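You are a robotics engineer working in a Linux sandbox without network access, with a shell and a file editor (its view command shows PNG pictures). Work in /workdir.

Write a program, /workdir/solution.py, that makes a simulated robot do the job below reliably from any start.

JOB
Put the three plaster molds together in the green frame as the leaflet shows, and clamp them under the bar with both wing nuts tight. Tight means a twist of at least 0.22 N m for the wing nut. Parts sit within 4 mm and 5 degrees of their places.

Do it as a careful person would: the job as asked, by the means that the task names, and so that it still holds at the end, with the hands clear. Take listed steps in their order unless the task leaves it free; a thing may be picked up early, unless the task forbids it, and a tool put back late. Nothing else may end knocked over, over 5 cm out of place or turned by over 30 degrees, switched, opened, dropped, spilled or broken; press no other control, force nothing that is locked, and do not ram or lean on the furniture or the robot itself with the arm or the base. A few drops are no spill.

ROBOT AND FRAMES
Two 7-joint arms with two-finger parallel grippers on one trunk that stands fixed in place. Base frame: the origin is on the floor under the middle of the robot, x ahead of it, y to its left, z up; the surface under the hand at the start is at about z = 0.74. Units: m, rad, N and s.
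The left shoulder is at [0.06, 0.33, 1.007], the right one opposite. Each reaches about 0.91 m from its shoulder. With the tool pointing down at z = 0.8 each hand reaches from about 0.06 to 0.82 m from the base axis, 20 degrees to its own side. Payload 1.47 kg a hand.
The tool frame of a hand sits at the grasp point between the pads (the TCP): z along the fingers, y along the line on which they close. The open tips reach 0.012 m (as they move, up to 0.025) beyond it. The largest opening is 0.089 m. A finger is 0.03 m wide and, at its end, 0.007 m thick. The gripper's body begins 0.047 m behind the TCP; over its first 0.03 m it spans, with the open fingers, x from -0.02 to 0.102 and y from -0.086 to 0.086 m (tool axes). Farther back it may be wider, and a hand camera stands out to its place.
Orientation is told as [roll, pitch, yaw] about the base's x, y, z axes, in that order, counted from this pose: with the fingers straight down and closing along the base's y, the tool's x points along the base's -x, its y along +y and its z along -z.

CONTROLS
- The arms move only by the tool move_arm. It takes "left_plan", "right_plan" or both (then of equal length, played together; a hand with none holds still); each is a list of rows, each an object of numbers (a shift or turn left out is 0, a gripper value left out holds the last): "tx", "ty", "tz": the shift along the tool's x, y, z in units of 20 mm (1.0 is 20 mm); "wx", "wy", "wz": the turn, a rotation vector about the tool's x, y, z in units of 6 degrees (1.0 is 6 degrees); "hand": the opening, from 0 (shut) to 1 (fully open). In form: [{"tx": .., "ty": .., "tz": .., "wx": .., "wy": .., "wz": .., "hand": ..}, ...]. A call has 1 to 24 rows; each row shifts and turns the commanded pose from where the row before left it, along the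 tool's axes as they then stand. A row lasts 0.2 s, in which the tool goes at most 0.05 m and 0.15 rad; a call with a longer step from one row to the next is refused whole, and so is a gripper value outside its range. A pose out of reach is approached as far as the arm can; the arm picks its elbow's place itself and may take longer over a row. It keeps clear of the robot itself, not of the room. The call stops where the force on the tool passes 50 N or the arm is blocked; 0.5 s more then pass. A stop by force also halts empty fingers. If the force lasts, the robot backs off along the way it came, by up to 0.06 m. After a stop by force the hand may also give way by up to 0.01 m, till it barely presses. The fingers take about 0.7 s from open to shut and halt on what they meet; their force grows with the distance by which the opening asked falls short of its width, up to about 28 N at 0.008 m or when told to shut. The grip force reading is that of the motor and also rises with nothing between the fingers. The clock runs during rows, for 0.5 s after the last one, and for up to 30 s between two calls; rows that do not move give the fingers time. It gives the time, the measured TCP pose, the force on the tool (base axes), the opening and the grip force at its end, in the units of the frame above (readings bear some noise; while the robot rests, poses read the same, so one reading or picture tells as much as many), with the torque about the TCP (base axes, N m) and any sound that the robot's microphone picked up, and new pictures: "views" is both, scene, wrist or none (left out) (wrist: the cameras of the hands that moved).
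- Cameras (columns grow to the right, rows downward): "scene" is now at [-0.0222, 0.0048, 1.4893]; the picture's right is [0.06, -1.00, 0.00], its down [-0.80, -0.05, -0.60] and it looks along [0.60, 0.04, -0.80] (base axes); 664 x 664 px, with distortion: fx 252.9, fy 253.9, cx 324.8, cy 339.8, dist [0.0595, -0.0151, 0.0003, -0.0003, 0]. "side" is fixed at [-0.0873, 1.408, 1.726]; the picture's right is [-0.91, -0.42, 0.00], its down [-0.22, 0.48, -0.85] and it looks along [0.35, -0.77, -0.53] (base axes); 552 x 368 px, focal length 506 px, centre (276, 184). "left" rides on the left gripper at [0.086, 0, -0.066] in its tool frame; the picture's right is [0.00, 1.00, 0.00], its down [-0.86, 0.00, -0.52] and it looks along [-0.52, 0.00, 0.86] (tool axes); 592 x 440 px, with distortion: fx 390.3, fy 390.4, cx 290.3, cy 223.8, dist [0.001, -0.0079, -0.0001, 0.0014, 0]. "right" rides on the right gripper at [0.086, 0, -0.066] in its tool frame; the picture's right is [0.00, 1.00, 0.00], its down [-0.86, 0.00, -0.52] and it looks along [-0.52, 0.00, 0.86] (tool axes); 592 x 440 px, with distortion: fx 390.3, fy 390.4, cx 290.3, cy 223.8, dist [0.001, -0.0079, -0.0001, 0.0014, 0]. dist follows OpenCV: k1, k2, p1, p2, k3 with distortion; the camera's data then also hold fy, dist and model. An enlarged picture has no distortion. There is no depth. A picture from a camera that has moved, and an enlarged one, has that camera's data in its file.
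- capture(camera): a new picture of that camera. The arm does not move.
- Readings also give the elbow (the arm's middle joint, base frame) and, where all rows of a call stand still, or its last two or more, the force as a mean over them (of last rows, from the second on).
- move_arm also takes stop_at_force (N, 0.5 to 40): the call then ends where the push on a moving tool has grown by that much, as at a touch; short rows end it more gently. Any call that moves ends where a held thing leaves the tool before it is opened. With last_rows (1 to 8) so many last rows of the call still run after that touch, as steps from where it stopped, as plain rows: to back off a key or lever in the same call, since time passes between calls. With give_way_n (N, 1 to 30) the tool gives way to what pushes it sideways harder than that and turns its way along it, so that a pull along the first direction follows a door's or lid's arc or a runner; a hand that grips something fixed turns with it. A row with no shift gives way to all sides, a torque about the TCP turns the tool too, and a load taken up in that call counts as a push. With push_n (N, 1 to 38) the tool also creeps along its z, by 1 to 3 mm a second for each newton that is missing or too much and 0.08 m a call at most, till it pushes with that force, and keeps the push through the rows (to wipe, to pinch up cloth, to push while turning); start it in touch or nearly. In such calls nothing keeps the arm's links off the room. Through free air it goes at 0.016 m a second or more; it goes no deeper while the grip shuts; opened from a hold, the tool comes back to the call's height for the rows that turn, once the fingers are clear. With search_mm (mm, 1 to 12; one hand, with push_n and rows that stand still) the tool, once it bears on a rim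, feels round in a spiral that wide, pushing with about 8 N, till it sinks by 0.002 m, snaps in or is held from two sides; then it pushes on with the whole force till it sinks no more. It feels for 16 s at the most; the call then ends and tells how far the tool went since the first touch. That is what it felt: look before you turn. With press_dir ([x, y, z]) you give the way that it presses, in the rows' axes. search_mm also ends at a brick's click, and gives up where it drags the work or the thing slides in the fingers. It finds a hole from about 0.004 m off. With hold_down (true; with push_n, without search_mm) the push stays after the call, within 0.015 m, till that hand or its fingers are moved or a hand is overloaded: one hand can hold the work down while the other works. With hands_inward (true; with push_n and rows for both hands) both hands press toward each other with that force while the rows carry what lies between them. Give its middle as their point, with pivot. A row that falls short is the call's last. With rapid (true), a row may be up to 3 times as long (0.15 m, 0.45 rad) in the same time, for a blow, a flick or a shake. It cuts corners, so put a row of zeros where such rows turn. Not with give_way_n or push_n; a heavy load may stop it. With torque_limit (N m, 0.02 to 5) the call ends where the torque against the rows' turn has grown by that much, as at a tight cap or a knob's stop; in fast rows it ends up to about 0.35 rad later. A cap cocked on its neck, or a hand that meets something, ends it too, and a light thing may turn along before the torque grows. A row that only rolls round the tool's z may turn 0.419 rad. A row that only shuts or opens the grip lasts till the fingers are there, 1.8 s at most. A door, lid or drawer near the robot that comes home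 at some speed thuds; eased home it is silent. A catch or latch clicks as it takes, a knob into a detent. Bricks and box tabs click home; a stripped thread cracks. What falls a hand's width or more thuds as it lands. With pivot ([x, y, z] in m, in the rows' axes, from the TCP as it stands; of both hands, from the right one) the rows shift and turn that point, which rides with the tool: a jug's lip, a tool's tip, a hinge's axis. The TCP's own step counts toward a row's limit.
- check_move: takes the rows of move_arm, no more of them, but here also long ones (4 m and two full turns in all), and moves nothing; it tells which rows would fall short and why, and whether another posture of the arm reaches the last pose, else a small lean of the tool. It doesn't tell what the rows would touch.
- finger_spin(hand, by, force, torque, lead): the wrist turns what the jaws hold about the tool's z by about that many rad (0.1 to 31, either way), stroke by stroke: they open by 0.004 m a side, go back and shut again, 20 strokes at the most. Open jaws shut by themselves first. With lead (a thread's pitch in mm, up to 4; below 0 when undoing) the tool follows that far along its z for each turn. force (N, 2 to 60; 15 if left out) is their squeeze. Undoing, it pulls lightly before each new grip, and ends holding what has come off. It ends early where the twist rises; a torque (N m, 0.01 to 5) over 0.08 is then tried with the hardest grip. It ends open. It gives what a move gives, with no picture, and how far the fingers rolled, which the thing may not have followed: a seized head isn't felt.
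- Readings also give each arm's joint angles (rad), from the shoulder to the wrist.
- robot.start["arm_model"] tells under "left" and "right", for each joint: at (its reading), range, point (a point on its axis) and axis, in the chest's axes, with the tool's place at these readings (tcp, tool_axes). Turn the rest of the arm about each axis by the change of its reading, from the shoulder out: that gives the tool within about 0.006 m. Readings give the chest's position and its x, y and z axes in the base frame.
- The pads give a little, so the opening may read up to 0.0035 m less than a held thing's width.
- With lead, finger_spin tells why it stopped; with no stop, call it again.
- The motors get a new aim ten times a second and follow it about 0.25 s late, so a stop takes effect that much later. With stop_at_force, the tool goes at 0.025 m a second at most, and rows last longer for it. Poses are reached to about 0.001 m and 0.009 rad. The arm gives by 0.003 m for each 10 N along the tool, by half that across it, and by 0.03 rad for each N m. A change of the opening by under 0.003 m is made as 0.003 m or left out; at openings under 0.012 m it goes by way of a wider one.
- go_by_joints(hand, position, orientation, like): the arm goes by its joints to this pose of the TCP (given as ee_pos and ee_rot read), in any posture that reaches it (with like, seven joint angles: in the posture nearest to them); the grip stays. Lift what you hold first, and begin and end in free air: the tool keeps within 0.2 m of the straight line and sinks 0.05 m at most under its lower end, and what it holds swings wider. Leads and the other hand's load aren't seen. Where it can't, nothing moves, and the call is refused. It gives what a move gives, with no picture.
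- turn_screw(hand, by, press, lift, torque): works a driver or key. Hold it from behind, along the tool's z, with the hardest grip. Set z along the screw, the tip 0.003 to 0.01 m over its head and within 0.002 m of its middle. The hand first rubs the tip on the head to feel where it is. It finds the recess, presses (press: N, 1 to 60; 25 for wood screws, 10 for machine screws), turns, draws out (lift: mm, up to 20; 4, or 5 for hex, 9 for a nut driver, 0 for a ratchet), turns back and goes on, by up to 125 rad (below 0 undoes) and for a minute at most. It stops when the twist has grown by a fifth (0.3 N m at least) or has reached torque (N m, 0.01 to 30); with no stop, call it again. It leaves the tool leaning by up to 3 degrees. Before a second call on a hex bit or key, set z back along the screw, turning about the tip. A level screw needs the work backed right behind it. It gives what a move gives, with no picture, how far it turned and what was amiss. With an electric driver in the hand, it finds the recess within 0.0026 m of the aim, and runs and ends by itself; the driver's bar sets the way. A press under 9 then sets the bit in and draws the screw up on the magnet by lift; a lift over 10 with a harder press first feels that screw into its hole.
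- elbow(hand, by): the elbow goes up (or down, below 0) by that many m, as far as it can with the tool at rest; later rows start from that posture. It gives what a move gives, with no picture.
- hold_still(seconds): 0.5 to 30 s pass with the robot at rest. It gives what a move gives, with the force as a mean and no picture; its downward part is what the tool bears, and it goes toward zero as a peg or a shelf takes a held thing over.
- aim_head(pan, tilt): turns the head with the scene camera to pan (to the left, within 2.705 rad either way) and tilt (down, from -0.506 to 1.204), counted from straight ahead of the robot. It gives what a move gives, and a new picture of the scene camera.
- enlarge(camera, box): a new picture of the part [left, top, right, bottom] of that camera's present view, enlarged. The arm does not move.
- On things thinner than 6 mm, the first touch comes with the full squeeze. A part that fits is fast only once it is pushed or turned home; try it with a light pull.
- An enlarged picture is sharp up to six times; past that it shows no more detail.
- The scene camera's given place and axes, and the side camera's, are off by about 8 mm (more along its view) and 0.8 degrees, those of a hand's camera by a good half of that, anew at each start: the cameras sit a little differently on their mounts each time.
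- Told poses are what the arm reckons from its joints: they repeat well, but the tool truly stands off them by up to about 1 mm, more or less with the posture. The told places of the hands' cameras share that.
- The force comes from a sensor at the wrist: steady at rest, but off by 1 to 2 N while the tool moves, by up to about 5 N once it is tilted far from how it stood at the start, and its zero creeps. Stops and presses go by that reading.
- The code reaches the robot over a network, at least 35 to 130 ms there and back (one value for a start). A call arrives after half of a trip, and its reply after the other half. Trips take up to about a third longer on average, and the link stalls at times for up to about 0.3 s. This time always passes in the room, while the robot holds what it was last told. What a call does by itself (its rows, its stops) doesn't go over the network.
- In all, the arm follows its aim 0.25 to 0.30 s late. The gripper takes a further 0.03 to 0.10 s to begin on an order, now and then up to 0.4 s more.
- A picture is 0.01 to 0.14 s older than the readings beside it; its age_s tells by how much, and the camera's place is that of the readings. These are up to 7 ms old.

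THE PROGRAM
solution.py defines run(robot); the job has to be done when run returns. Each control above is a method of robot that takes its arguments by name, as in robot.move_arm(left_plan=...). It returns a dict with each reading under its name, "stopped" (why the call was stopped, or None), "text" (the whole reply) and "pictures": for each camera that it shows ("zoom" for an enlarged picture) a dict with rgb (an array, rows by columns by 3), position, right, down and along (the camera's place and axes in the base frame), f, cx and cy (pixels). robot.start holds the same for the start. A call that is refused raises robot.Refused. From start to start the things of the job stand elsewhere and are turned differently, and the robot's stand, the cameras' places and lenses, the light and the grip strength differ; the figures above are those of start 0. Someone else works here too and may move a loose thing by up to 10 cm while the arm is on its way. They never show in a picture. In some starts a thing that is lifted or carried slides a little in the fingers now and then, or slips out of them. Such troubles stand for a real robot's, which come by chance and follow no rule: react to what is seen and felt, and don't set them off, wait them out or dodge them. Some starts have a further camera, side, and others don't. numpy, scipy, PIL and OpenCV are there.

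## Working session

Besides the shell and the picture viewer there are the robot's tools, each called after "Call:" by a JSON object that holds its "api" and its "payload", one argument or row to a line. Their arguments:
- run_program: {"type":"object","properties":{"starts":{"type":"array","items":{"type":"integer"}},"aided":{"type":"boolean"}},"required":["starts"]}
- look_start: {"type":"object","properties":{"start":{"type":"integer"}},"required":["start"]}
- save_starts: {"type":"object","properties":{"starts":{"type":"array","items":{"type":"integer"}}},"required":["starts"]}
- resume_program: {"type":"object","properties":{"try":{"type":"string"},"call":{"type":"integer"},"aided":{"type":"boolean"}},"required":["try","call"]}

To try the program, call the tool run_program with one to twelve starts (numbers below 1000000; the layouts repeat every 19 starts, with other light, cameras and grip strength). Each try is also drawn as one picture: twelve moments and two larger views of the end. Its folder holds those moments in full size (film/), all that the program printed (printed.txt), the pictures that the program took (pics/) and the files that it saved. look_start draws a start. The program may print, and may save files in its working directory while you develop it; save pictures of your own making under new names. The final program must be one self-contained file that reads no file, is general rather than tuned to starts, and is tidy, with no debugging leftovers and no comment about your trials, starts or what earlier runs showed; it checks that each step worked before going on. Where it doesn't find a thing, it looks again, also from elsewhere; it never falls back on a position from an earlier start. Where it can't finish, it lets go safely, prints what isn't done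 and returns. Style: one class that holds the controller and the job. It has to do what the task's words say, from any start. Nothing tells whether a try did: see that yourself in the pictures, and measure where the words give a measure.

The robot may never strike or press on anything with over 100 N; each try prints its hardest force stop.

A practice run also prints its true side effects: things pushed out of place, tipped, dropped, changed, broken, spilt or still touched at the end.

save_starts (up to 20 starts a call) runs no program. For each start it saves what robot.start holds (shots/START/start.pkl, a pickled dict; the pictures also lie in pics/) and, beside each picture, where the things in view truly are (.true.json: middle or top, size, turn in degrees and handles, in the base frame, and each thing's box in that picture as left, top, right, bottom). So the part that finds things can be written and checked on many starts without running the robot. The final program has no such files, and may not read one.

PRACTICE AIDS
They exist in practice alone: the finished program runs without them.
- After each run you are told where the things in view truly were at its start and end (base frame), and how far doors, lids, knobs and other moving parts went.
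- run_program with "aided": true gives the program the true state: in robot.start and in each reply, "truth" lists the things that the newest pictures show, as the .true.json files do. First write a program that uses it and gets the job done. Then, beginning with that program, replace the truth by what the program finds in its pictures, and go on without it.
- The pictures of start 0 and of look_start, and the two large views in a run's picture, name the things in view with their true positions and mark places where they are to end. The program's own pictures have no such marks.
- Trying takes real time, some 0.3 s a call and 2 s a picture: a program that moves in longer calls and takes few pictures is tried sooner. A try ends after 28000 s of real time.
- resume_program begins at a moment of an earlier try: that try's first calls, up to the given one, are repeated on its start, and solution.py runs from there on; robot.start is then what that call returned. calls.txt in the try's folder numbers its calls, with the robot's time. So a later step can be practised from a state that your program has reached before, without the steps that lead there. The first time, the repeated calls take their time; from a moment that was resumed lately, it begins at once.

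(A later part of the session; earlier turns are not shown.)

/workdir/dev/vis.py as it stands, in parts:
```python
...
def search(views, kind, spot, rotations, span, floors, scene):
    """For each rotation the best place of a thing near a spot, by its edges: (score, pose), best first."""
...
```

```bash
cd /workdir/dev && sed -n 380,730p job.py
```

```text
        if gap < 0.007:
            self.grip(hand, hold.width + 2 * gap)
        if not self.travel(hand, backed_off(tool, 0.04), close=True):
            return False
        if depths[GAP] > -0.005 and not hold.final:
            self.feel(hand, backed_off(tool, depths[GAP] - 0.003), 3.0, 0.014)
            growth = (finger_tip(hold.width) - finger_tip(hold.width + 2 * gap)) * -tool[2, 2]
            LOG("  floor at", round(1000 * (self.tool(hand)[2, 3] - tool[2, 3]), 1), round(growth * 1000, 1))  #DBG
            self.drive(hand, [backed_off(self.aims[hand], growth)])
        else:
            self.feel(hand, tool)
        if apart(self.tool(hand), tool)[0] < 0.007 and self.tool(hand)[2, 3] < tool[2, 3] + 0.004:
            self.grip(hand, 0.0)
            error = (inverse(tool) @ self.tool(hand))[:3, 3]
            LOG("  width", self.opening(hand), round(hold.width, 4), (1000 * error).round(1))  #DBG
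            if self.is_holding(hand, hold.width, 0.03 if hold.rough else 0.004):
                seat = inverse(tool) @ item.pose if hold.rough else inverse(hold.tool)
                self.load = Record(item=item, hand=hand, seat=shift(-error[0], 0, -error[2]) @ seat,
                                   width=round(self.opening(hand), 3), play=0.5 if hold.final else 6.0)
                return True
            self.grip(hand, hold.width + 2 * gap)
        self.withdraw(hand, 0.06)
        return False

    def let_go(self):
        """Opens the fingers as far as there is room, and withdraws."""
        hand, item = self.load.hand, self.load.item
        width = round(self.opening(hand), 3)
        roomy = depth_in(self.site(item).easy, carried(self.tool(hand), hand_skin(width))) < 0
        item.pose, self.load = self.tool(hand) @ self.load.seat, None
        self.grip(hand, width + (0.016 if roomy else 0.008))
        self.withdraw(hand, 0.05)

    def check_load(self):
        """Sees how the part sits in the fingers; gives whether it is still there."""
        load = self.load
        if not self.is_holding(load.hand, load.width) or not self.glance(load.hand, load.item):
            return False
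        load.seat = inverse(self.tool(load.hand)) @ load.item.pose
        return True

    def present_hold(self):
        return Record(hand=self.load.hand, tool=inverse(self.load.seat), width=self.load.width, cost=0.0)

    def set_down(self, move):
        """Lowers the load on to the board and lets it go; gives whether it came to that. If the part
        doesn't sit in the fingers as planned, the move is planned anew."""
        load, hand = self.load, self.load.hand
        for fresh in (False, True):
            tool = move.target @ move.hold.tool
            if not (self.travel(hand, self.above(hand, shift(z=0.025) @ tool, 0.012))
                    and self.is_holding(hand, load.width)):
                return False
            self.check_load()
            as_planned = alike(load.item.kind, load.seat, inverse(move.hold.tool), 0.005, 7)
            better = not (as_planned or fresh) and move.by(self.present_hold())
            if not better:
                break
            move = better
            LOG("  anew", round(move.cost, 1), move.target[:3, 3].round(3), round(lean_of(move.target @ move.hold.tool)))  #DBG
        self.feel(hand, shift(z=BOARD - 0.006 - lowest(load.item.body, tool @ load.seat)) @ tool, 3.0, 0.018)
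        LOG("  down at", (1000 * (self.tool(hand) @ self.load.seat - move.target)[:3, 3]).round(1))  #DBG
        self.let_go()
        load.item.pose = move.rest if as_planned else load.item.pose
        return True

    def put_aside(self):
        """Sets the load down on a free spot; gives whether it came to that."""
        load, site = self.load, self.site(self.load.item)
        if not self.is_holding(load.hand, load.width):
            return False
        load.item.pose = self.tool(load.hand) @ load.seat
        move = move_aside(site, self.chains, free_spots(site, load.item), load.item, [self.present_hold()])
        LOG("  aside", move and move.target[:3, 3].round(3))  #DBG
        return move is not None and self.set_down(move)

    def tool_for(self, move, aside=0.0, up=0.0):
        """The tool pose that has the load in its slot, or so far aside and up from there."""
        return self.goal_in(move.item.kind, move.slot) @ shift(0, aside, up) @ move.spin @ inverse(self.load.seat)

    def line_up(self, move, aside, lead):
        """Brings the load over its slot, by what the camera sees of both; gives whether it is there."""
        hand, load, below = self.load.hand, self.load, but(self.frame.riders, self.load.item)
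        for _ in range(4):
            if not (self.check_load() and all(self.sits_in(item, item.slot) for item in below)):
                return False
            if load.item.kind == "nut":
                if not alike("nut", load.seat, inverse(move.hold.tool), 0.008, 7):
                    return False
                load.seat = hung_straight(load.seat, move.hold.tool)
            level = self.tool_for(move, aside, lead)
            if depth_in(self.site(load.item).top, carried(self.tool_for(move), hand_skin(load.width))) > MM:
                return False
            gaps = np.abs(offset_of(self.tool(hand), level))
            if (gaps < (0.005, 0.005, 0.012, 0.03, 0.03, 0.03)).all():
                return True
            raised = shift(z=max(0.0, self.aims[hand][2, 3] - level[2, 3])) @ level
            self.drive(hand, glide(self.aims[hand], raised) + glide(raised, level), stop_at_force=6.0)
        return False

    def lower(self, hand, seated, lead, forces):
        """Lowers the load from over a pose until it rests; gives how far over that pose it does."""
        self.poise(hand, shift(z=lead - 0.003) @ seated)
        LOG("  poised", (offset_of(self.tool(hand), shift(z=lead - 0.003) @ seated) * np.repeat([1000, 57.3], 3)).round(1))  #DBG
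        for force in forces:
            self.feel(hand, shift(z=-0.005) @ seated, force, 0.013)
            LOG("  height", (offset_of(self.tool(hand), seated) * np.repeat([1000, 57.3], 3)).round(1))  #DBG
            if self.tool(hand)[2, 3] - seated[2, 3] < 1.8 * MM:
                break
        return self.tool(hand)[2, 3] - seated[2, 3]

    def insert(self, move):
        """Seats the load in its slot, and leaves the fingers on it; gives whether it went home. A mold's
        first half goes in clear of the recess's rim and then slides to it; the second comes from outside."""
        hand, kind = self.load.hand, move.item.kind
        move.spin = inverse(self.goal_in(kind, move.slot)) @ move.target
        if kind == "nut":
            joints = postures(self.chains[hand], (move.target @ inverse(self.load.seat))[None])[0][0]
            move.spin = move.spin @ turn("z", np.degrees(self.chains[hand].sense * joints[6]) + 90)
        paired = any(item.kind == "half" and item.slot[0, 3] == move.slot[0, 3] for item in self.frame.riders)
        aside, entry = (0.0, 0.0) if kind != "half" else (0.004, 0.4 * MM) if paired else (-1.5 * MM, -1.5 * MM)
        lead = 0.036 if kind == "bar" else 0.012
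        if not self.travel(hand, self.above(hand, self.tool_for(move, aside, lead), 0.01)):
            return False
        for x, y in RETRIES:
            if not self.line_up(move, aside, lead):
                return False
            across, zero = unit(self.aims[hand][:3, 1] * (1, 1, 0)), self.reply[hand + "_contact_force"][2]
            seated = shift(*x * np.cross(across, UP) + y * across) @ self.tool_for(move, entry)
            height = self.lower(hand, seated, lead, (4.0,) if kind == "nut" else (6.0, 10.0))
            if kind == "nut" and not -1.5 * MM < height < 2.2 * MM:
                self.load.seat = shift(z=height - 0.5 * MM) @ self.load.seat
            elif self.start_thread(hand, zero) if kind == "nut" else height < 2.4 * MM:
                if entry < 0:
                    raised = shift(z=0.5 * MM) @ self.aims[hand]
                    way = (self.tool_for(move, 0.3 * MM) - self.tool_for(move, entry))[:3, 3]
                    self.drive(hand, [raised] + glide(raised, shift(*way) @ raised, step=MM), stop_at_force=4.0)
                return True
            self.drive(hand, glide(self.aims[hand], shift(z=max(lead, height + 0.005)) @ seated, step=0.005))
        return False

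    def deliver(self, move):
        """Takes the load to its slot or to its spot on the board, and leaves it; gives whether it got there."""
        hand, item = self.load.hand, move.item
        if not self.drive(hand, glide(self.aims[hand], shift(z=0.015) @ self.aims[hand], step=0.005)):
            return False
        if not move.final:
            return self.set_down(move)
        if not self.insert(move):
            return False
        if item.kind == "nut":
            item.slot, item.hold = move.slot, move.hold
            self.run_down(hand, move.hold)
        self.misses = []
        self.let_go()
        return True

    def carry_out(self, move):
        """Makes a move and sees how the part then lies; where something is amiss, it looks around."""
        hand, item, known = move.hold.hand, move.item, move.item.pose
        LOG("MOVE", show(item, False), hand, "final" if move.final else "park", round(move.cost, 1), "w", round(move.hold.width, 4), "rough" * move.hold.rough, "lean", round(lean_of(item.pose @ move.hold.tool)), round(lean_of(move.target @ move.hold.tool)), "to", move.target[:3, 3].round(3), "t", self.reply["t"])  #DBG
        if not self.approach(item, move.hold):
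            self.misses.append(bearing(item) @ move.hold.tool)
            self.look_for(item.pose[:3, 3])
        elif not alike(item.kind, known, item.pose, 0.012, 12):
            self.take_stock()
        elif not self.take(item, move.hold):
            self.misses.append(bearing(item) @ move.hold.tool)
            self.review(hand, item)
        elif self.deliver(move):
            self.review(hand, item)
            if move.final and item.kind != "nut": LOG("  misfit", (np.array(self.misfit(item, move.slot)) * (1000, 1000, 1)).round(1))  #DBG
        else:
            self.misses.append(move.target @ move.hold.tool)
            if self.put_aside():
                self.review(hand, item)
                self.look_for(move.target[:3, 3])
            else:
                spot = self.tool(hand)[:3, 3]
                self.get_rid_of_load()
                self.forget(item)
                self.look_for(spot)

    def get_rid_of_load(self):
        """Lowers what may still be in the fingers until it rests, and lets it go."""
        hand = self.load.hand
        if self.is_holding(hand, self.load.width):
            self.feel(hand, shift(z=TABLE - self.aims[hand][2, 3]) @ self.aims[hand], 4.0)
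            self.let_go()
        else:
            self.load = None
            self.withdraw(hand, 0.06)

    # ------------------------------------------------------------ screwing

    def roll(self, hand, degrees, pace, pitch=0.0, axis=np.eye(4), **options):
        """Turns the tool about its own axis or one beside it, so many degrees a row; gives whether
        nothing stopped it."""
        start = self.aims[hand]
        poses = [start @ axis @ turn("z", a) @ shift(z=pitch * a / 360) @ inverse(axis)
                 for a in np.linspace(0, degrees, int(abs(degrees) / pace) + 2)[1:]]
        self.aims[hand] = poses[-1]
        return self.send(hand, rows_of(start, poses), **options)

    def stroke_left(self, hand):
        """How far (degrees) the wrist can still turn a nut clockwise."""
        return 150 - np.degrees(self.chains[hand].sense * self.joints(hand)[6])

    def start_thread(self, hand, zero):
        """Turns a nut on to its stud under a light push; gives whether it then bears a pull."""
        axis = shift(*self.load.seat[:2, 3])
        self.roll(hand, 180, 8, axis=axis, push_n=4)
        start = self.tool(hand)
        for _ in range(8):
            self.send(hand, [{"tz": -0.06}, {}, {}])
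            pull = zero - self.reply[hand + "_contact_force"][2]
            LOG("  pull", round(pull, 1), (1000 * (self.tool(hand) - start)[:3, 3]).round(1))  #DBG
            if pull > 3.5 or self.tool(hand)[2, 3] - start[2, 3] > 0.003:
                break
        self.aims[hand] = shift(z=0.3 * MM * pull) @ self.tool(hand)
        if pull > 3.5:
            self.drive(hand, [start])
        else:
            self.roll(hand, -180, 8, axis=axis)
        return pull > 3.5

    def regrip(self, hand, degrees=-180):
        """Lets go of a nut's wings and takes them again half a turn off."""
        height = self.aims[hand][2, 3]
        self.grip(hand, 0.058)
        LOG("  opened", round(1000 * (self.tool(hand)[2, 3] - height), 1))  #DBG
        self.roll(hand, degrees, 23)
        LOG("  rolled", round(1000 * (self.tool(hand)[2, 3] - height), 1))  #DBG
        self.aims[hand] = self.tool(hand)
        self.drive(hand, [shift(z=height - self.aims[hand][2, 3]) @ self.aims[hand]])
        self.grip(hand, 0.0)
        LOG("  regrip", self.opening(hand), np.round(self.reply[hand + "_contact_force"], 1), np.round(self.reply[hand + "_ft_torque"], 3), self.tool(hand)[:3, 3].round(4))  #DBG
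        if not self.is_holding(hand, self.load.width):
            raise RuntimeError("the fingers lost a wing nut on its stud")

    def screw(self, hand, degrees, limit):
        """Screws the nut in the fingers on, stroke by stroke; gives whether the twist stayed under the limit."""
        while degrees > 0:
            if self.stroke_left(hand) < min(degrees, 90):
                self.regrip(hand)
            stroke = min(degrees, self.stroke_left(hand))
            if not self.roll(hand, stroke, 16, PITCH, torque_limit=limit):
                return False
            degrees -= stroke
        return True

    def run_down(self, hand, hold):
        """Takes a started nut by its middle, and screws it down to a little over the bar."""
        centred, self.load.seat = self.aims[hand] @ self.load.seat @ hold.tool, inverse(hold.tool)
        self.grip(hand, 0.058)
        self.drive(hand, [centred])
        self.regrip(hand)
        self.screw(hand, 1440, 0.15)

    def twist(self, hand, zero, torque):
        """Turns a nut that is down, step by step, until it resists with the torque."""
        turned, felt = 0.0, [0.0] * 3
        while np.mean(felt[-3:]) < torque:
            step = np.clip((torque - felt[-1]) / 0.025, 2, min(15, 2 + turned / 2))
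            if not self.screw(hand, step, 0.6):
                break
            turned += step
            felt.append(self.reply[hand + "_ft_torque"][2] - zero)
            if turned > 900:
                raise RuntimeError("a wing nut doesn't get tight")
        LOG("  twisted", torque, round(zero, 3), round(turned, 1), np.round(felt[3:], 2))  #DBG

    def take_screwed(self, nut):
        """Takes a nut on its stud by the wings; gives the hand, and what its torque reads with no load."""
        hand = nut.hold.hand
        holds = [Record(**dict(vars(nut.hold), tool=spin @ nut.hold.tool)) for spin in KINDS["nut"].spins]
        LOG("DRAW", show(nut, False), hand, "t", self.reply["t"])  #DBG
        for _ in range(4):
            angles = postures(self.chains[hand], np.array([nut.pose @ hold.tool for hold in holds]))[0][:, 6]
            hold = holds[np.abs(self.chains[hand].sense * angles + 0.6).argmin()]
            if self.approach(nut, hold):
                zero = np.mean([self.robot.hold_still(seconds=0.5)[hand + "_ft_torque"][2] for _ in range(5)])
                if self.take(nut, hold):
                    return hand, zero
            self.look_for(nut.pose[:3, 3])
        raise RuntimeError("a wing nut can't be taken on its stud")

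    def tighten(self):
        """Finds where each nut meets the bar, then draws them down in turns, so that the bar stays level."""
        first, second = sorted((item for item in self.parts() if item.kind == "nut"),
                               key=lambda nut: nut.hold.hand != self.busy)
        for nut, slack in ((first, 150), (second, 45)):
            hand, _ = self.take_screwed(nut)
            if self.screw(hand, 3000, 0.12):
                raise RuntimeError("a wing nut doesn't come down on the bar")
            if self.stroke_left(hand) + slack > 315:
                self.regrip(hand, 180)
            self.roll(hand, -slack, 20, PITCH)
            self.let_go()
        for nut, torque in ((first, 0.15), (second, 0.24), (first, 0.33), (second, 0.33)):
            self.twist(*self.take_screwed(nut), torque)
            self.let_go()
        LOG("nuts at", [round(1000 * float(nut.pose[2, 3] - BOARD), 1) for nut in (first, second)])  #DBG
        if max(first.pose[2, 3], second.pose[2, 3]) > BOARD + 0.147:
            raise RuntimeError("a wing nut has jammed over the bar")

    # ------------------------------------------------------------ the whole

    def assemble(self):
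        fresh = True
        for _ in range(90):
            steps = self.open_slots()
            if not steps:
                return
            move = self.choose(*steps[0][1:])
            if move:
                self.carry_out(move)
            elif fresh:
                raise RuntimeError("no way was found to go on with the " + steps[0][0])
            else:
                self.survey()
            fresh = move is None
        raise RuntimeError("too many tries")

    def run(self):
        try:
            for hand in SIDE:
                self.drive(hand, glide(self.aims[hand], shift(z=1.12 - self.aims[hand][2, 3]) @ self.aims[hand]))
                self.busy = hand
                self.park()
            self.survey()
            self.seen = len(self.scene)
            self.assemble()
            self.tighten()
            print("The molds are together and clamped.")
        except (RuntimeError, self.robot.Refused) as trouble:
            steps = [name for name, _, _ in self.open_slots()] if self.frame else list(STEPS)
            print("Stopped, as %s. Not done: %s." % (trouble, ", ".join(steps + ["tightening"])))
            if self.load:
                self.get_rid_of_load()
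        self.park()
        STATE(self)  #DBG


def run(robot):
    MoldAssembly(robot).run()
```

```bash
cd /workdir/dev && cat parts.py
```

```text
from geo import *
# ---------------------------------------------------------------- the things

TABLE, BOARD = 0.740, 0.752
FLOORS = BOARD + np.array([-12, 0, 10, 27, 89, 113, 131]) * MM
POCKETS, STUDS = (-88, 0, 88), (-150, 150)


def frame_shape():
    low, high = plate(334.6, 110.4, 0.8), plate(334.8, 110.8, 10)
    solids, lines = [np.r_[low - (0, 0, 0.8), high]], cage(low, high)
    for x in POCKETS:
        for s in (-1, 1):
            solids.append(block(x + 27.5 * s, x + 30.5 * s, -46.5, 46.5, 0, 15))
            solids.append(block(x - 30.5, x + 30.5, 43.25 * s, 46.5 * s, 0, 15))
        lines += [closed(plate(*size, z, x)) for size in ((55, 86.5), (61, 93)) for z in (10, 15)]
    solids += [np.r_[ring(4, 0, x, 8), ring(4, 139, x, 8)] for x in STUDS]
    lines += [closed(ring(3, 139, x, 8)) for x in STUDS]
    return shape(solids, lines, [(x, 4, 20, 4, 137) for x in STUDS], 4)


def bar_shape():
    low, high = plate(336, 44, -9), plate(336, 44, 9)
    holes = [ring(13.5, 9, x) for x in POCKETS] + [ring(5, 9, x, 12) for x in STUDS]
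    return shape([np.r_[low, high]], cage(low, high) + [closed(hole) for hole in holes], step=4)


def dished(height, side):
    """Solids and edges of a mold block with the tenons' recess in its top (1) or bottom (-1)."""
    z = side * height / 2
    back, face = plate(52, 84, -z), plate(52, 84, z)
    rim, floor = plate(41, 73, z), plate(38, 70, z - 5 * side)
    walls = [np.vstack([loop[[i - 1, i]] for loop in (back, face, rim, floor)]) for i in range(4)]
    return walls + [np.r_[back, plate(52, 84, z - 5 * side)]], cage(back, face) + cage(rim, floor)


def foot_shape():
    return shape(*dished(22, 1))


def collar_shape():
    solids, lines = dished(24, -1)
    return shape(solids, lines + [closed(ring(13, 12)), closed(ring(8, -7))])


def half_shape():
    """A mold half: the cavity faces -y, its neck is up, the ridge is at +x."""
    cavity = [(10, -33), (14.5, -24), (16, -15), (15.6, -5), (7, 19.6), (8, 33)]
    outline = np.array([[-20, -21], [-26, -21], [-26, 21], [26, 21], [26, -21], [23.8, -21],
                        [21.5, -23.3], [20, -21]], float)
    ends = [np.c_[outline, np.full(len(outline), z)] for z in (-28, 28)]
    solids = [block(-26, 26, -5, 21, -28, 28)]
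    lines = ends + [np.array([ends[0][i], ends[1][i]]) for i in (1, 2, 3, 4, 6)]
    for s, bore in ((-1, cavity[0][0]), (1, cavity[-1][0])):
        root, tip = rect(-20, 20, -21, 15, 28 * s), rect(-18.5, 18.5, -21, 13.5, 33 * s)
        mouth = ring(bore, 33 * s, 0, 16)[:9] - (0, 21, 0)
        lines += [root[[1, 2, 3, 0]], np.r_[mouth[:1], tip[[1, 2, 3, 0]], mouth[::-1]]]
        lines += [np.array(pair) for pair in zip(root, tip)]
        lines.append(np.array([[s * r, -21, z] for r, z in cavity]))
        solids.append(block(16 * s, 26 * s, -21, 21, -28, 28))
        solids.append(np.r_[rect(-20, 20, bore - 21, 15, 27 * s), rect(-18.5, 18.5, bore - 21, 13.5, 33 * s)])
        solids += [np.r_[rect(e * bore, e * 20, -21, 15, 28 * s), rect(e * bore, e * 18.5, -21, 13.5, 33 * s)]
                   for e in (-1, 1)]
    return shape(solids, lines)


def nut_shape():
    """A wing nut; its origin is 12 mm over its base."""
    wing = [(8.7, -9.3), (14.9, -7.8), (23, 2.4), (21.8, 10.8), (14, 11.1), (7.3, 0.2)]
    solids = [np.r_[ring(9.5, -12, 0, 12), ring(8.1, 0.2, 0, 12)]]
    lines = [closed(ring(r, z, 0, 14)) for r, z in ((9.5, -12), (8.1, 0.2), (4.85, 0.2), (4.85, -12))]
    for s in (-1, 1):
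        faces = [np.array([[s * x, y, z] for x, z in wing]) for y in (-1.65, 1.65)]
        solids.append(np.vstack(faces))
        lines += faces
    return shape(solids, lines, [(0, 9.5, -12, 8.1, 0.2)], 1.5)


def board_shape():
    """The board, and the table's front edge before it."""
    low, high = plate(780, 330, -12), plate(780, 330, 0)
    return shape([np.r_[low, high]], cage(low, high) + [rect(-390, 390, -205, 0, -12)[:2]], step=8)


def leaflet_shape():
    """The leaflet leans back (+y) on its wedge."""
    face = np.array([[-213, 0, 0], [213, 0, 0], [213, 160, 256], [-213, 160, 256]], float)
    wedge = np.r_[rect(-205, 205, 2, 190, 0), [[-205, 95, 150], [205, 95, 150]]]
    return shape([np.r_[face, face + (0, 2, -1)], wedge], [closed(face)], step=8)


def kind_of(body, tint, count, rests=((0, 0),), usual=1, twin=True):
    """A kind of thing. Its rests are turns about its x and y, the usual ones first; a twin looks
    the same half a turn on."""
    return Record(body=body, tint=tint, count=count, rests=[turn("xy", rest) for rest in rests], usual=usual,
                  spins=[turn("z", a) for a in ((0, 180) if twin else (0,))])


ON_ANY_FACE = ((0, 0), (180, 0), (90, 0), (0, 90), (-90, 0), (0, -90))
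KINDS = {"frame": kind_of(frame_shape(), "green", 1),
         "board": kind_of(board_shape(), None, 1),
         "leaflet": kind_of(leaflet_shape(), "pale", 1, twin=False),
         "bar": kind_of(bar_shape(), "yellow", 1),
         "foot": kind_of(foot_shape(), "pale", 3, ON_ANY_FACE[:4]),
         "half": kind_of(half_shape(), "pale", 6, ON_ANY_FACE, twin=False),
         "collar": kind_of(collar_shape(), "pink", 3, ON_ANY_FACE[:4]),
         "nut": kind_of(nut_shape(), "pale", 2, ((0, 0), (119, 0), (97.5, 11.5), (97.5, -11.5), (180, 0)), 4)}


def thing(kind, place):
    """A thing of the scene, with the slot that it fills and the riders that sit fast on it."""
    return Record(kind=kind, body=KINDS[kind].body, pose=place, slot=None, riders=[])


def set_pose(item, place):
    for rider in item.riders:
        rider.pose = place @ inverse(item.pose) @ rider.pose
    item.pose = place


def but(items, *left_out):
    return [item for item in items if not any(item is other for other in left_out)]


def lowest(body, place):
    return moved(place, body.corners)[:, 2].min()


def set_on(body, rotation, x, y, z):
    """The pose of a body, so turned, that stands at (x, y) on a surface of height z."""
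    return shift(x, y, z - lowest(body, rotation)) @ rotation


def slots(kind, xs, y, z, yaw=0):
    return kind, [shift(x * MM, y * MM, z * MM) @ turn("z", yaw) for x in xs]


STEPS = {"feet": slots("foot", POCKETS, 0, 21),
         "far halves": slots("half", POCKETS, 21, 60),
         "near halves": slots("half", POCKETS, -21, 60, 180),
         "collars": slots("collar", POCKETS, 0, 101),
         "bar": slots("bar", (0,), 0, 122),
         "wing nuts": slots("nut", STUDS, 0, 150)}
```

```bash
cd /workdir/runs && cat > /tmp/w1.py <<'E'
import glob,re
for d in sorted(glob.glob('/workdir/runs/0*')):
    try: L=open(d+'/log.txt').read().split('\n')
    except: continue
    cur=None
    for i,l in enumerate(L):
        if l.startswith('MOVE'):
            cur=l if (l.startswith('MOVE nut') and 'w 0.046' in l) else None; info=[]
        elif cur and 'glance' in l and not info: info=[re.search(r'yaw \S+ tilt \S+',l).group(0)]
        elif cur and ('depths' in l or 'floor at' in l): info.append(l.strip())
        elif cur and l.strip().startswith('width'):
            m=re.search(r'lean \d+ \d+',cur)
            print(d[-11:],m and m.group(0),re.search(r'park \S+',cur).group(0),' | '.join(info),l.strip()); cur=None
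E
python /tmp/w1.py | sed 's/depths \[\([-0-9.]*\),[^]]*\]/d \1/' | tail -70
```

```text
/015_start2 lean 1 1 park 11.9 yaw -97.5 tilt 120.3 | d -2.2 | floor at -2.9 2.4 width 0.0456 0.046 [-0.  -0.1  0.7]
/015_start2 lean 1 1 park 12.0 yaw -96.1 tilt 120.3 | d -1.7 | floor at -2.6 2.4 width 0.0456 0.046 [0.1 0.4 0.7]
/015_start2 lean 2 1 park 12.1 yaw -90.6 tilt 120.0 | d -1.5 | floor at -3.2 2.4 width 0.046 0.046 [0.1 0.1 0.9]
/015_start2 lean 2 1 park 12.1 yaw -102.5 tilt 116.5 | d 1.7 | floor at -0.9 2.4 width 0.0456 0.046 [ 0.5  0.6 -1.4]
/015_start2 lean 4 4 park 13.6 yaw -102.7 tilt 113.4 | d -0.1 | floor at -1.9 2.4 width 0.046 0.046 [ 0.1  0.2 -0.1]
/015_start2 lean 2 1 park 12.2 yaw -85.5 tilt 121.9 | d -1.4 | floor at -3.0 2.4 width 0.046 0.046 [ 0.1 -0.3  1.1]
/015_start2 lean 1 1 park 12.1 yaw -77.2 tilt 121.5 | d -1.5 | floor at -3.1 2.4 width 0.046 0.046 [ 0.3 -0.1  1.1]
/015_start2 lean 1 1 park 12.0 yaw -81.8 tilt 119.9 | d -2.2 | floor at -3.0 2.4 width 0.0456 0.046 [0.2 0.3 0.6]
/015_start2 lean 53 31 park 7.5 yaw -88.7 tilt 117.0 | d -1.2 | floor at -0.0 1.5 width 0.0456 0.046 [ 1.4  0.2 -1. ]
/015_start2 lean 2 17 park 1.3 yaw 86.0 tilt 33.0 | d -3.0 width 0.0456 0.046 [ 0.2  0.  -0.3]
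/015_start2 lean 2 1 park 13.9 yaw 42.7 tilt 119.3 | d -1.8 | floor at -2.6 2.4 width 0.046 0.046 [0.2 0.3 0.3]
/015_start2 lean 54 31 park 7.6 yaw -79.9 tilt 119.5 | d -0.7 | floor at 0.1 1.4 width 0.046 0.046 [ 1.1 -0.1 -1. ]
/015_start3 lean 1 1 park 12.5 yaw 152.0 tilt 120.2 | d -1.9 | floor at -2.8 2.4 width 0.0459 0.046 [0.3 0.4 0.7]
/015_start3 lean 2 1 park 12.1 yaw -100.5 tilt 114.0 | d 0.9 | floor at 0.0 2.3 width 0.0459 0.046 [ 0.6 -0.1 -2. ]
/015_start3 lean 3 4 park 12.7 yaw -77.0 tilt 113.0 | d 0.4 | floor at -0.4 2.4 width 0.0459 0.046 [ 0.2 -0.6 -1.8]
/015_start3 lean 5 1 park 12.8 yaw 136.6 tilt 119.5 | d -1.2 | floor at -3.5 2.4 width 0.0459 0.046 [ 0.1 -0.6  1. ]
/015_start3 lean 2 1 park 12.1 yaw -118.0 tilt 114.5 | d -0.3 | floor at -2.9 2.4 width 0.0459 0.046 [0.1 0.4 0.4]
/015_start3 lean 0 9 park 16.4 yaw -122.6 tilt 109.1 | d -6.7 width 0.0183 0.046 [ 0.9  1.  -3.8]
/015_start3 lean 2 1 park 12.0 yaw 173.6 tilt 119.8 | d -2.0 | floor at -3.4 2.4 width 0.0459 0.046 [0.1 0.9 0.3]
/015_start3 lean 1 1 park 12.0 yaw -96.6 tilt 120.4 | d -1.7 | floor at -3.3 2.4 width 0.0459 0.046 [0.1 0.2 0.1]
/015_start3 lean 1 1 park 12.0 yaw -111.9 tilt 116.9 | d -0.4 | floor at -2.7 2.4 width 0.0459 0.046 [0.2 0.3 0. ]
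/015_start3 lean 4 4 park 12.7 yaw -104.4 tilt 117.4 | d -0.8 | floor at -2.7 2.4 width 0.0456 0.046 [ 0.4 -0.5  0.5]
/015_start3 lean 2 1 park 12.1 yaw -95.1 tilt 116.7 | d -0.9 | floor at -2.6 2.4 width 0.0456 0.046 [-0.3  0.1  0.5]
/015_start3 lean 1 1 park 12.0 yaw -91.1 tilt 120.8 | d -1.9 | floor at -3.9 2.4 width 0.0459 0.046 [0.2 0.  0.5]
/015_start3 lean 3 1 park 12.3 yaw -103.0 tilt 115.9 | d 0.0 | floor at -1.7 2.4 width 0.0459 0.046 [-0.1  0.2 -0.2]
/015_start3 lean 1 1 park 11.9 yaw -99.4 tilt 119.7 | d -2.0 | floor at -3.2 2.4 width 0.0456 0.046 [0.1 0.1 0.6]
/015_start3 lean 1 1 park 11.9 yaw -88.5 tilt 119.3 | d -1.4 | floor at -3.2 2.4 width 0.0459 0.046 [0.4 0.2 0.8]
/015_start3 lean 2 1 park 12.1 yaw -103.4 tilt 118.7 | d -1.2 | floor at -3.0 2.4 width 0.0456 0.046 [0.3 0.1 0.9]
/015_start3 lean 1 1 park 11.9 yaw -91.5 tilt 121.1 | d -2.1 | floor at -3.0 2.4 width 0.0459 0.046 [-0.7 -0.5  0.3]
/015_start3 lean 0 1 park 11.8 yaw -98.8 tilt 121.1 | d -2.0 | floor at -3.0 2.4 width 0.0459 0.046 [0.1 0.5 0.6]
/015_start3 lean 2 1 park 12.2 yaw -103.7 tilt 117.6 | d -0.6 | floor at -2.6 2.4 width 0.0459 0.046 [-0.5  0.4  0.5]
/015_start3 lean 2 1 park 12.1 yaw -96.8 tilt 116.6 | d -0.7 | floor at -2.5 2.4 width 0.0456 0.046 [-0.   0.5  0.4]
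/015_start3 lean 1 1 park 12.0 yaw -95.6 tilt 118.3 | d -1.2 | floor at -2.9 2.4 width 0.0456 0.046 [ 0.3 -0.5  0.7]
/015_start3 lean 2 1 park 12.0 yaw -96.9 tilt 118.0 | d -1.6 | floor at -3.5 2.4 width 0.0456 0.046 [-0.2  0.1  0.6]
/015_start3 lean 1 1 park 11.9 yaw -94.7 tilt 118.0 | d -1.3 | floor at -3.0 2.4 width 0.0456 0.046 [-0.3  0.3  0.8]
/015_start3 lean 0 12 park 17.2 yaw -92.1 tilt 106.6 | d -6.7 width 0.0168 0.046 [-0.8  0.4 -2.5]
/015_start3 lean 0 67 park 11.7 yaw -19.0 tilt 100.3 | d -4.1 width 0.0183 0.046 [ 0.  0. -1.]
/015_start3 lean 0 20 park 20.6 yaw -83.4 tilt 101.4 | d -13.3 width 0.0 0.046 [-0.8 -2.2 -6.1]
/015_start3 lean 0 66 park 12.8 yaw -83.1 tilt 100.8 | d -4.1 width 0.0204 0.046 [-1.6 -2.1 -9.2]
/015_start3 lean 0 67 park 11.4 yaw -124.5 tilt 101.1 | d -3.2 width 0.0039 0.046 [ 0.2 -0.1 -0.6]
/016_start2 lean 1 23 park 8.2 yaw -32.9 tilt 119.0 | d -2.5 | floor at -4.7 2.4 width 0.0132 0.046 [ 0.6 -1.6  0.4]
/016_start2 lean 14 66 park 5.5 yaw -79.3 tilt 97.3 | d -3.0 | floor at -4.9 2.3 width 0.0456 0.046 [ 0.5 -0.2  2.3]
/016_start2 lean 19 2 park 8.3 yaw 46.8 tilt 119.0 | d -1.6 | floor at -2.4 2.2 width 0.046 0.046 [-0.1  0.7 -0. ]
/016_start2 lean 14 66 park 5.2 yaw 1.6 tilt 97.3 | d -2.5 | floor at -4.0 2.3 width 0.0456 0.046 [ 0.5 -0.8  1.4]
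/016_start3 lean 19 2 park 8.3 yaw 134.3 tilt 119.0 | d -1.6 | floor at -3.0 2.2 width 0.0459 0.046 [ 0.5 -0.6  0.1]
/016_start3 lean 17 61 park 5.6 yaw 40.3 tilt 97.3 | d -1.5 | floor at -2.9 2.3 width 0.0297 0.046 [ 2.4 -0.4 -4.8]
/016_start3 lean 54 31 park 9.2 yaw 151.7 tilt 119.0 | d -0.9 | floor at -0.3 1.4 width 0.0459 0.046 [ 1.  -0.2 -1.4]
/016_start3 lean 17 61 park 5.6 yaw -21.3 tilt 97.3 | d -1.5 | floor at -3.1 2.3 width 0.0288 0.046 [ 1.2 -1.7 -4. ]
/016_start3 lean 44 31 park 5.8 yaw -81.7 tilt 101.9 | d -2.6 | floor at -2.2 1.6 width 0.0456 0.046 [ 0.  -0.1  0.5]
021_start41 lean 19 2 park 8.3 yaw 134.3 tilt 119.0 | d -1.6 | floor at -2.7 2.2 width 0.046 0.046 [ 0.3 -0.4  0. ]
021_start41 lean 14 66 park 6.5 yaw 42.4 tilt 97.3 | d -2.5 | floor at -4.7 2.3 width 0.0456 0.046 [ 0.8 -0.3  1.8]
021_start41 lean 54 31 park 9.2 yaw 151.7 tilt 119.0 | d -0.9 | floor at -0.5 1.4 width 0.046 0.046 [ 0.7 -0.5 -0.8]
021_start42 lean 1 23 park 8.1 yaw -150.2 tilt 119.0 | d -2.5 | floor at -4.6 2.4 width 0.046 0.046 [0.6 0.4 2.1]
021_start42 lean 14 66 park 6.8 yaw 40.6 tilt 97.3 | d -2.5 | floor at -4.3 2.3 width 0.0455 0.046 [0.2 0.4 1.5]
021_start42 lean 1 23 park 8.1 yaw -173.1 tilt 119.0 | d -2.5 | floor at -4.6 2.4 width 0.046 0.046 [ 0.3 -0.6  1.8]
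021_start42 lean 44 31 park 6.1 yaw 179.5 tilt 100.3 | d -2.5 | floor at -1.8 1.7 width 0.0455 0.046 [-0.1  0.1  0.2]
021_start43 lean 1 23 park 8.1 yaw 68.6 tilt 119.0 | d -2.5 | floor at -4.5 2.4 width 0.046 0.046 [ 0.4 -0.   2. ]
021_start43 lean 14 66 park 5.1 yaw -60.6 tilt 97.3 | d -2.5 | floor at -4.3 2.3 width 0.0456 0.046 [0.9 0.4 1.8]
021_start43 lean 5 5 park 1.1 yaw 137.6 tilt 0.0 | d -5.3 width 0.0456 0.046 [-0.1 -0.2 -0.6]
021_start43 lean 1 23 park 8.1 yaw 94.3 tilt 119.0 | d -2.5 | floor at -4.7 2.4 width 0.046 0.046 [-0.9 -0.1  1.9]
021_start43 lean 17 61 park 5.4 yaw -0.1 tilt 97.3 | d -1.5 | floor at -3.0 2.3 width 0.0172 0.046 [ 0.8 -2.3 -2.4]
021_start43 lean 17 56 park 5.5 yaw 169.2 tilt 97.3 | d -1.5 | floor at -2.8 2.3 width 0.0289 0.046 [ 2.3  0.4 -6.3]
021_start43 lean 12 3 park 6.5 yaw 108.1 tilt 99.7 | d -2.9 | floor at -5.1 2.4 width 0.0456 0.046 [ 0.2 -0.7  2.3]
021_start43 lean 18 61 park 5.7 yaw 2.0 tilt 97.3 | d -1.5 | floor at -2.8 2.3 width 0.0183 0.046 [ 1.  -2.6 -5.5]
021_start43 lean 12 3 park 6.5 yaw 62.0 tilt 97.3 | d -3.5 | floor at -5.4 2.4 width 0.0456 0.046 [-0.1  0.9  2.5]
021_start43 lean 17 56 park 5.5 yaw -156.7 tilt 97.3 | d -1.5 | floor at -2.6 2.3 width 0.0285 0.046 [ 1.5  3.2 -7.7]
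021_start43 lean 53 27 park 5.1 yaw -98.1 tilt 97.3 | d -2.5 | floor at -1.8 1.4 width 0.0456 0.046 [-0.4 -0.5  0.1]
021_start44 lean 19 2 park 8.5 yaw 40.2 tilt 119.0 | d -1.6 | floor at -2.6 2.2 width 0.0459 0.046 [ 0.7 -0.4  0.1]
021_start44 lean 14 66 park 5.5 yaw 177.9 tilt 97.3 | d -2.5 | floor at -4.4 2.3 width 0.0456 0.046 [0.5 0.4 1.8]
021_start44 lean 54 31 park 8.3 yaw 27.4 tilt 119.0 | d -0.9 | floor at -0.1 1.4 width 0.0459 0.046 [ 0.8 -0.4 -0.8]
```

```bash
cd /workdir/dev && cat geo.py | sed -n 1,159p | grep -n "def finger_tip" -A8; cat /tmp/k2.py; cat /tmp/t14.py
```

```text
from data import *
from plan import *
def state(run):
    s=int(run.split('start')[1])%19
    st=pickle.load(open('/workdir/shots/%d/start.pkl'%s,'rb'))
    chest = pose(np.array(st["chest axes"]).T, st["chest position"])
    chains={h:arm_chain(st['arm_model'][h],chest) for h in SIDE}
    L=[l for l in open('/workdir/runs/%s/log.txt'%run) if l.startswith('STATE')][0]
    mounts,sc=eval(L[6:]); return chains,{h:np.array(m) for h,m in mounts.items()},[thing(k,np.array(p)) for k,p in sc]
def last_views(run,mounts,n=12):
    fs=sorted([f for f in glob.glob('/workdir/runs/%s/pics/*.png'%run) if 'scene' not in f],key=lambda f:int(f.split('/')[-1].split('_')[0]))[-n:]
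    vs=[load(f) for f in fs]
    for v in vs: v.pose=v.told@mounts[v.hand]
    return vs
exec(open('/tmp/k2.py').read())
from scipy.optimize import minimize
chains,mounts,sc=state('021_start44')
sc=[t for t in sc if t.kind!='nut']; board=sc[1]; fr=sc[0]
body=KINDS['nut'].body; P=np.r_[body.points,body.corners]; com=np.array([0,0,-0.0035])
def height(R,xy):
    q=(P-com)@R.T; w=q+(*xy,0); l=moved(inverse(board.pose),w)
    out=np.maximum(np.abs(l[:,0])-0.39,np.abs(l[:,1])-0.165)
    floor=TABLE+0.012*np.clip(1-out/0.002,0,1)
    return (floor-q[:,2]).max()
rng=np.random.default_rng(int(sys.argv[1])); site=make_site(sc)
goals=[fr.pose@s@turn('z',a) for s in STEPS['wing nuts'][1] for a in range(0,360,90)]
bad=[]
for k in range(int(sys.argv[2])):
    side=rng.integers(3); d=rng.uniform(-0.006,0.016)
    l=(rng.uniform(-0.36,0.36),-0.165-d,0) if side<2 else (rng.choice([-1,1])*(0.39+d),rng.uniform(-0.15,0.1),0)
    xy=moved(board.pose,np.array(l))[:2]
    R0=(turn('z',rng.uniform(0,360))@turn('x',rng.choice([119,119,97,0])))[:3,:3]
    f=lambda v: height(Rotation.from_rotvec([v[0],v[1],0]).as_matrix()@R0,xy)*1000
    r=minimize(f,[0,0],method='Nelder-Mead',options=dict(initial_simplex=[[0,0],[.1,0],[0,.1]],xatol=1e-3,fatol=1e-3))
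    R=Rotation.from_rotvec([*r.x,0]).as_matrix()@R0
    nut=thing('nut',pose(R,np.r_[xy,r.fun/1000]-R@com))
    t0=time.time()
    holds=holds_at(site,chains,bearing(nut),by_either_hand(GRASPS['nut']+pinches(site,nut)))
    mv=move_on(site,chains,free_spots(site,nut),nut,holds,goals)
    mv=mv or move_aside(site,chains,free_spots(site,nut),nut,holds)
    print(k,'d%.0f'%(d*1000),show(nut),'holds',len(holds),'->',mv and '%.1f w%.3f %s hold %.1f'%(mv.cost,mv.hold.width,'rough'*mv.hold.rough,min(h.cost for h in holds)),'%.1fs'%(time.time()-t0),flush=True)
    if not mv: bad.append(nut.pose)
pickle.dump(bad,open('/tmp/bad%s.pkl'%sys.argv[1],'wb'))
```

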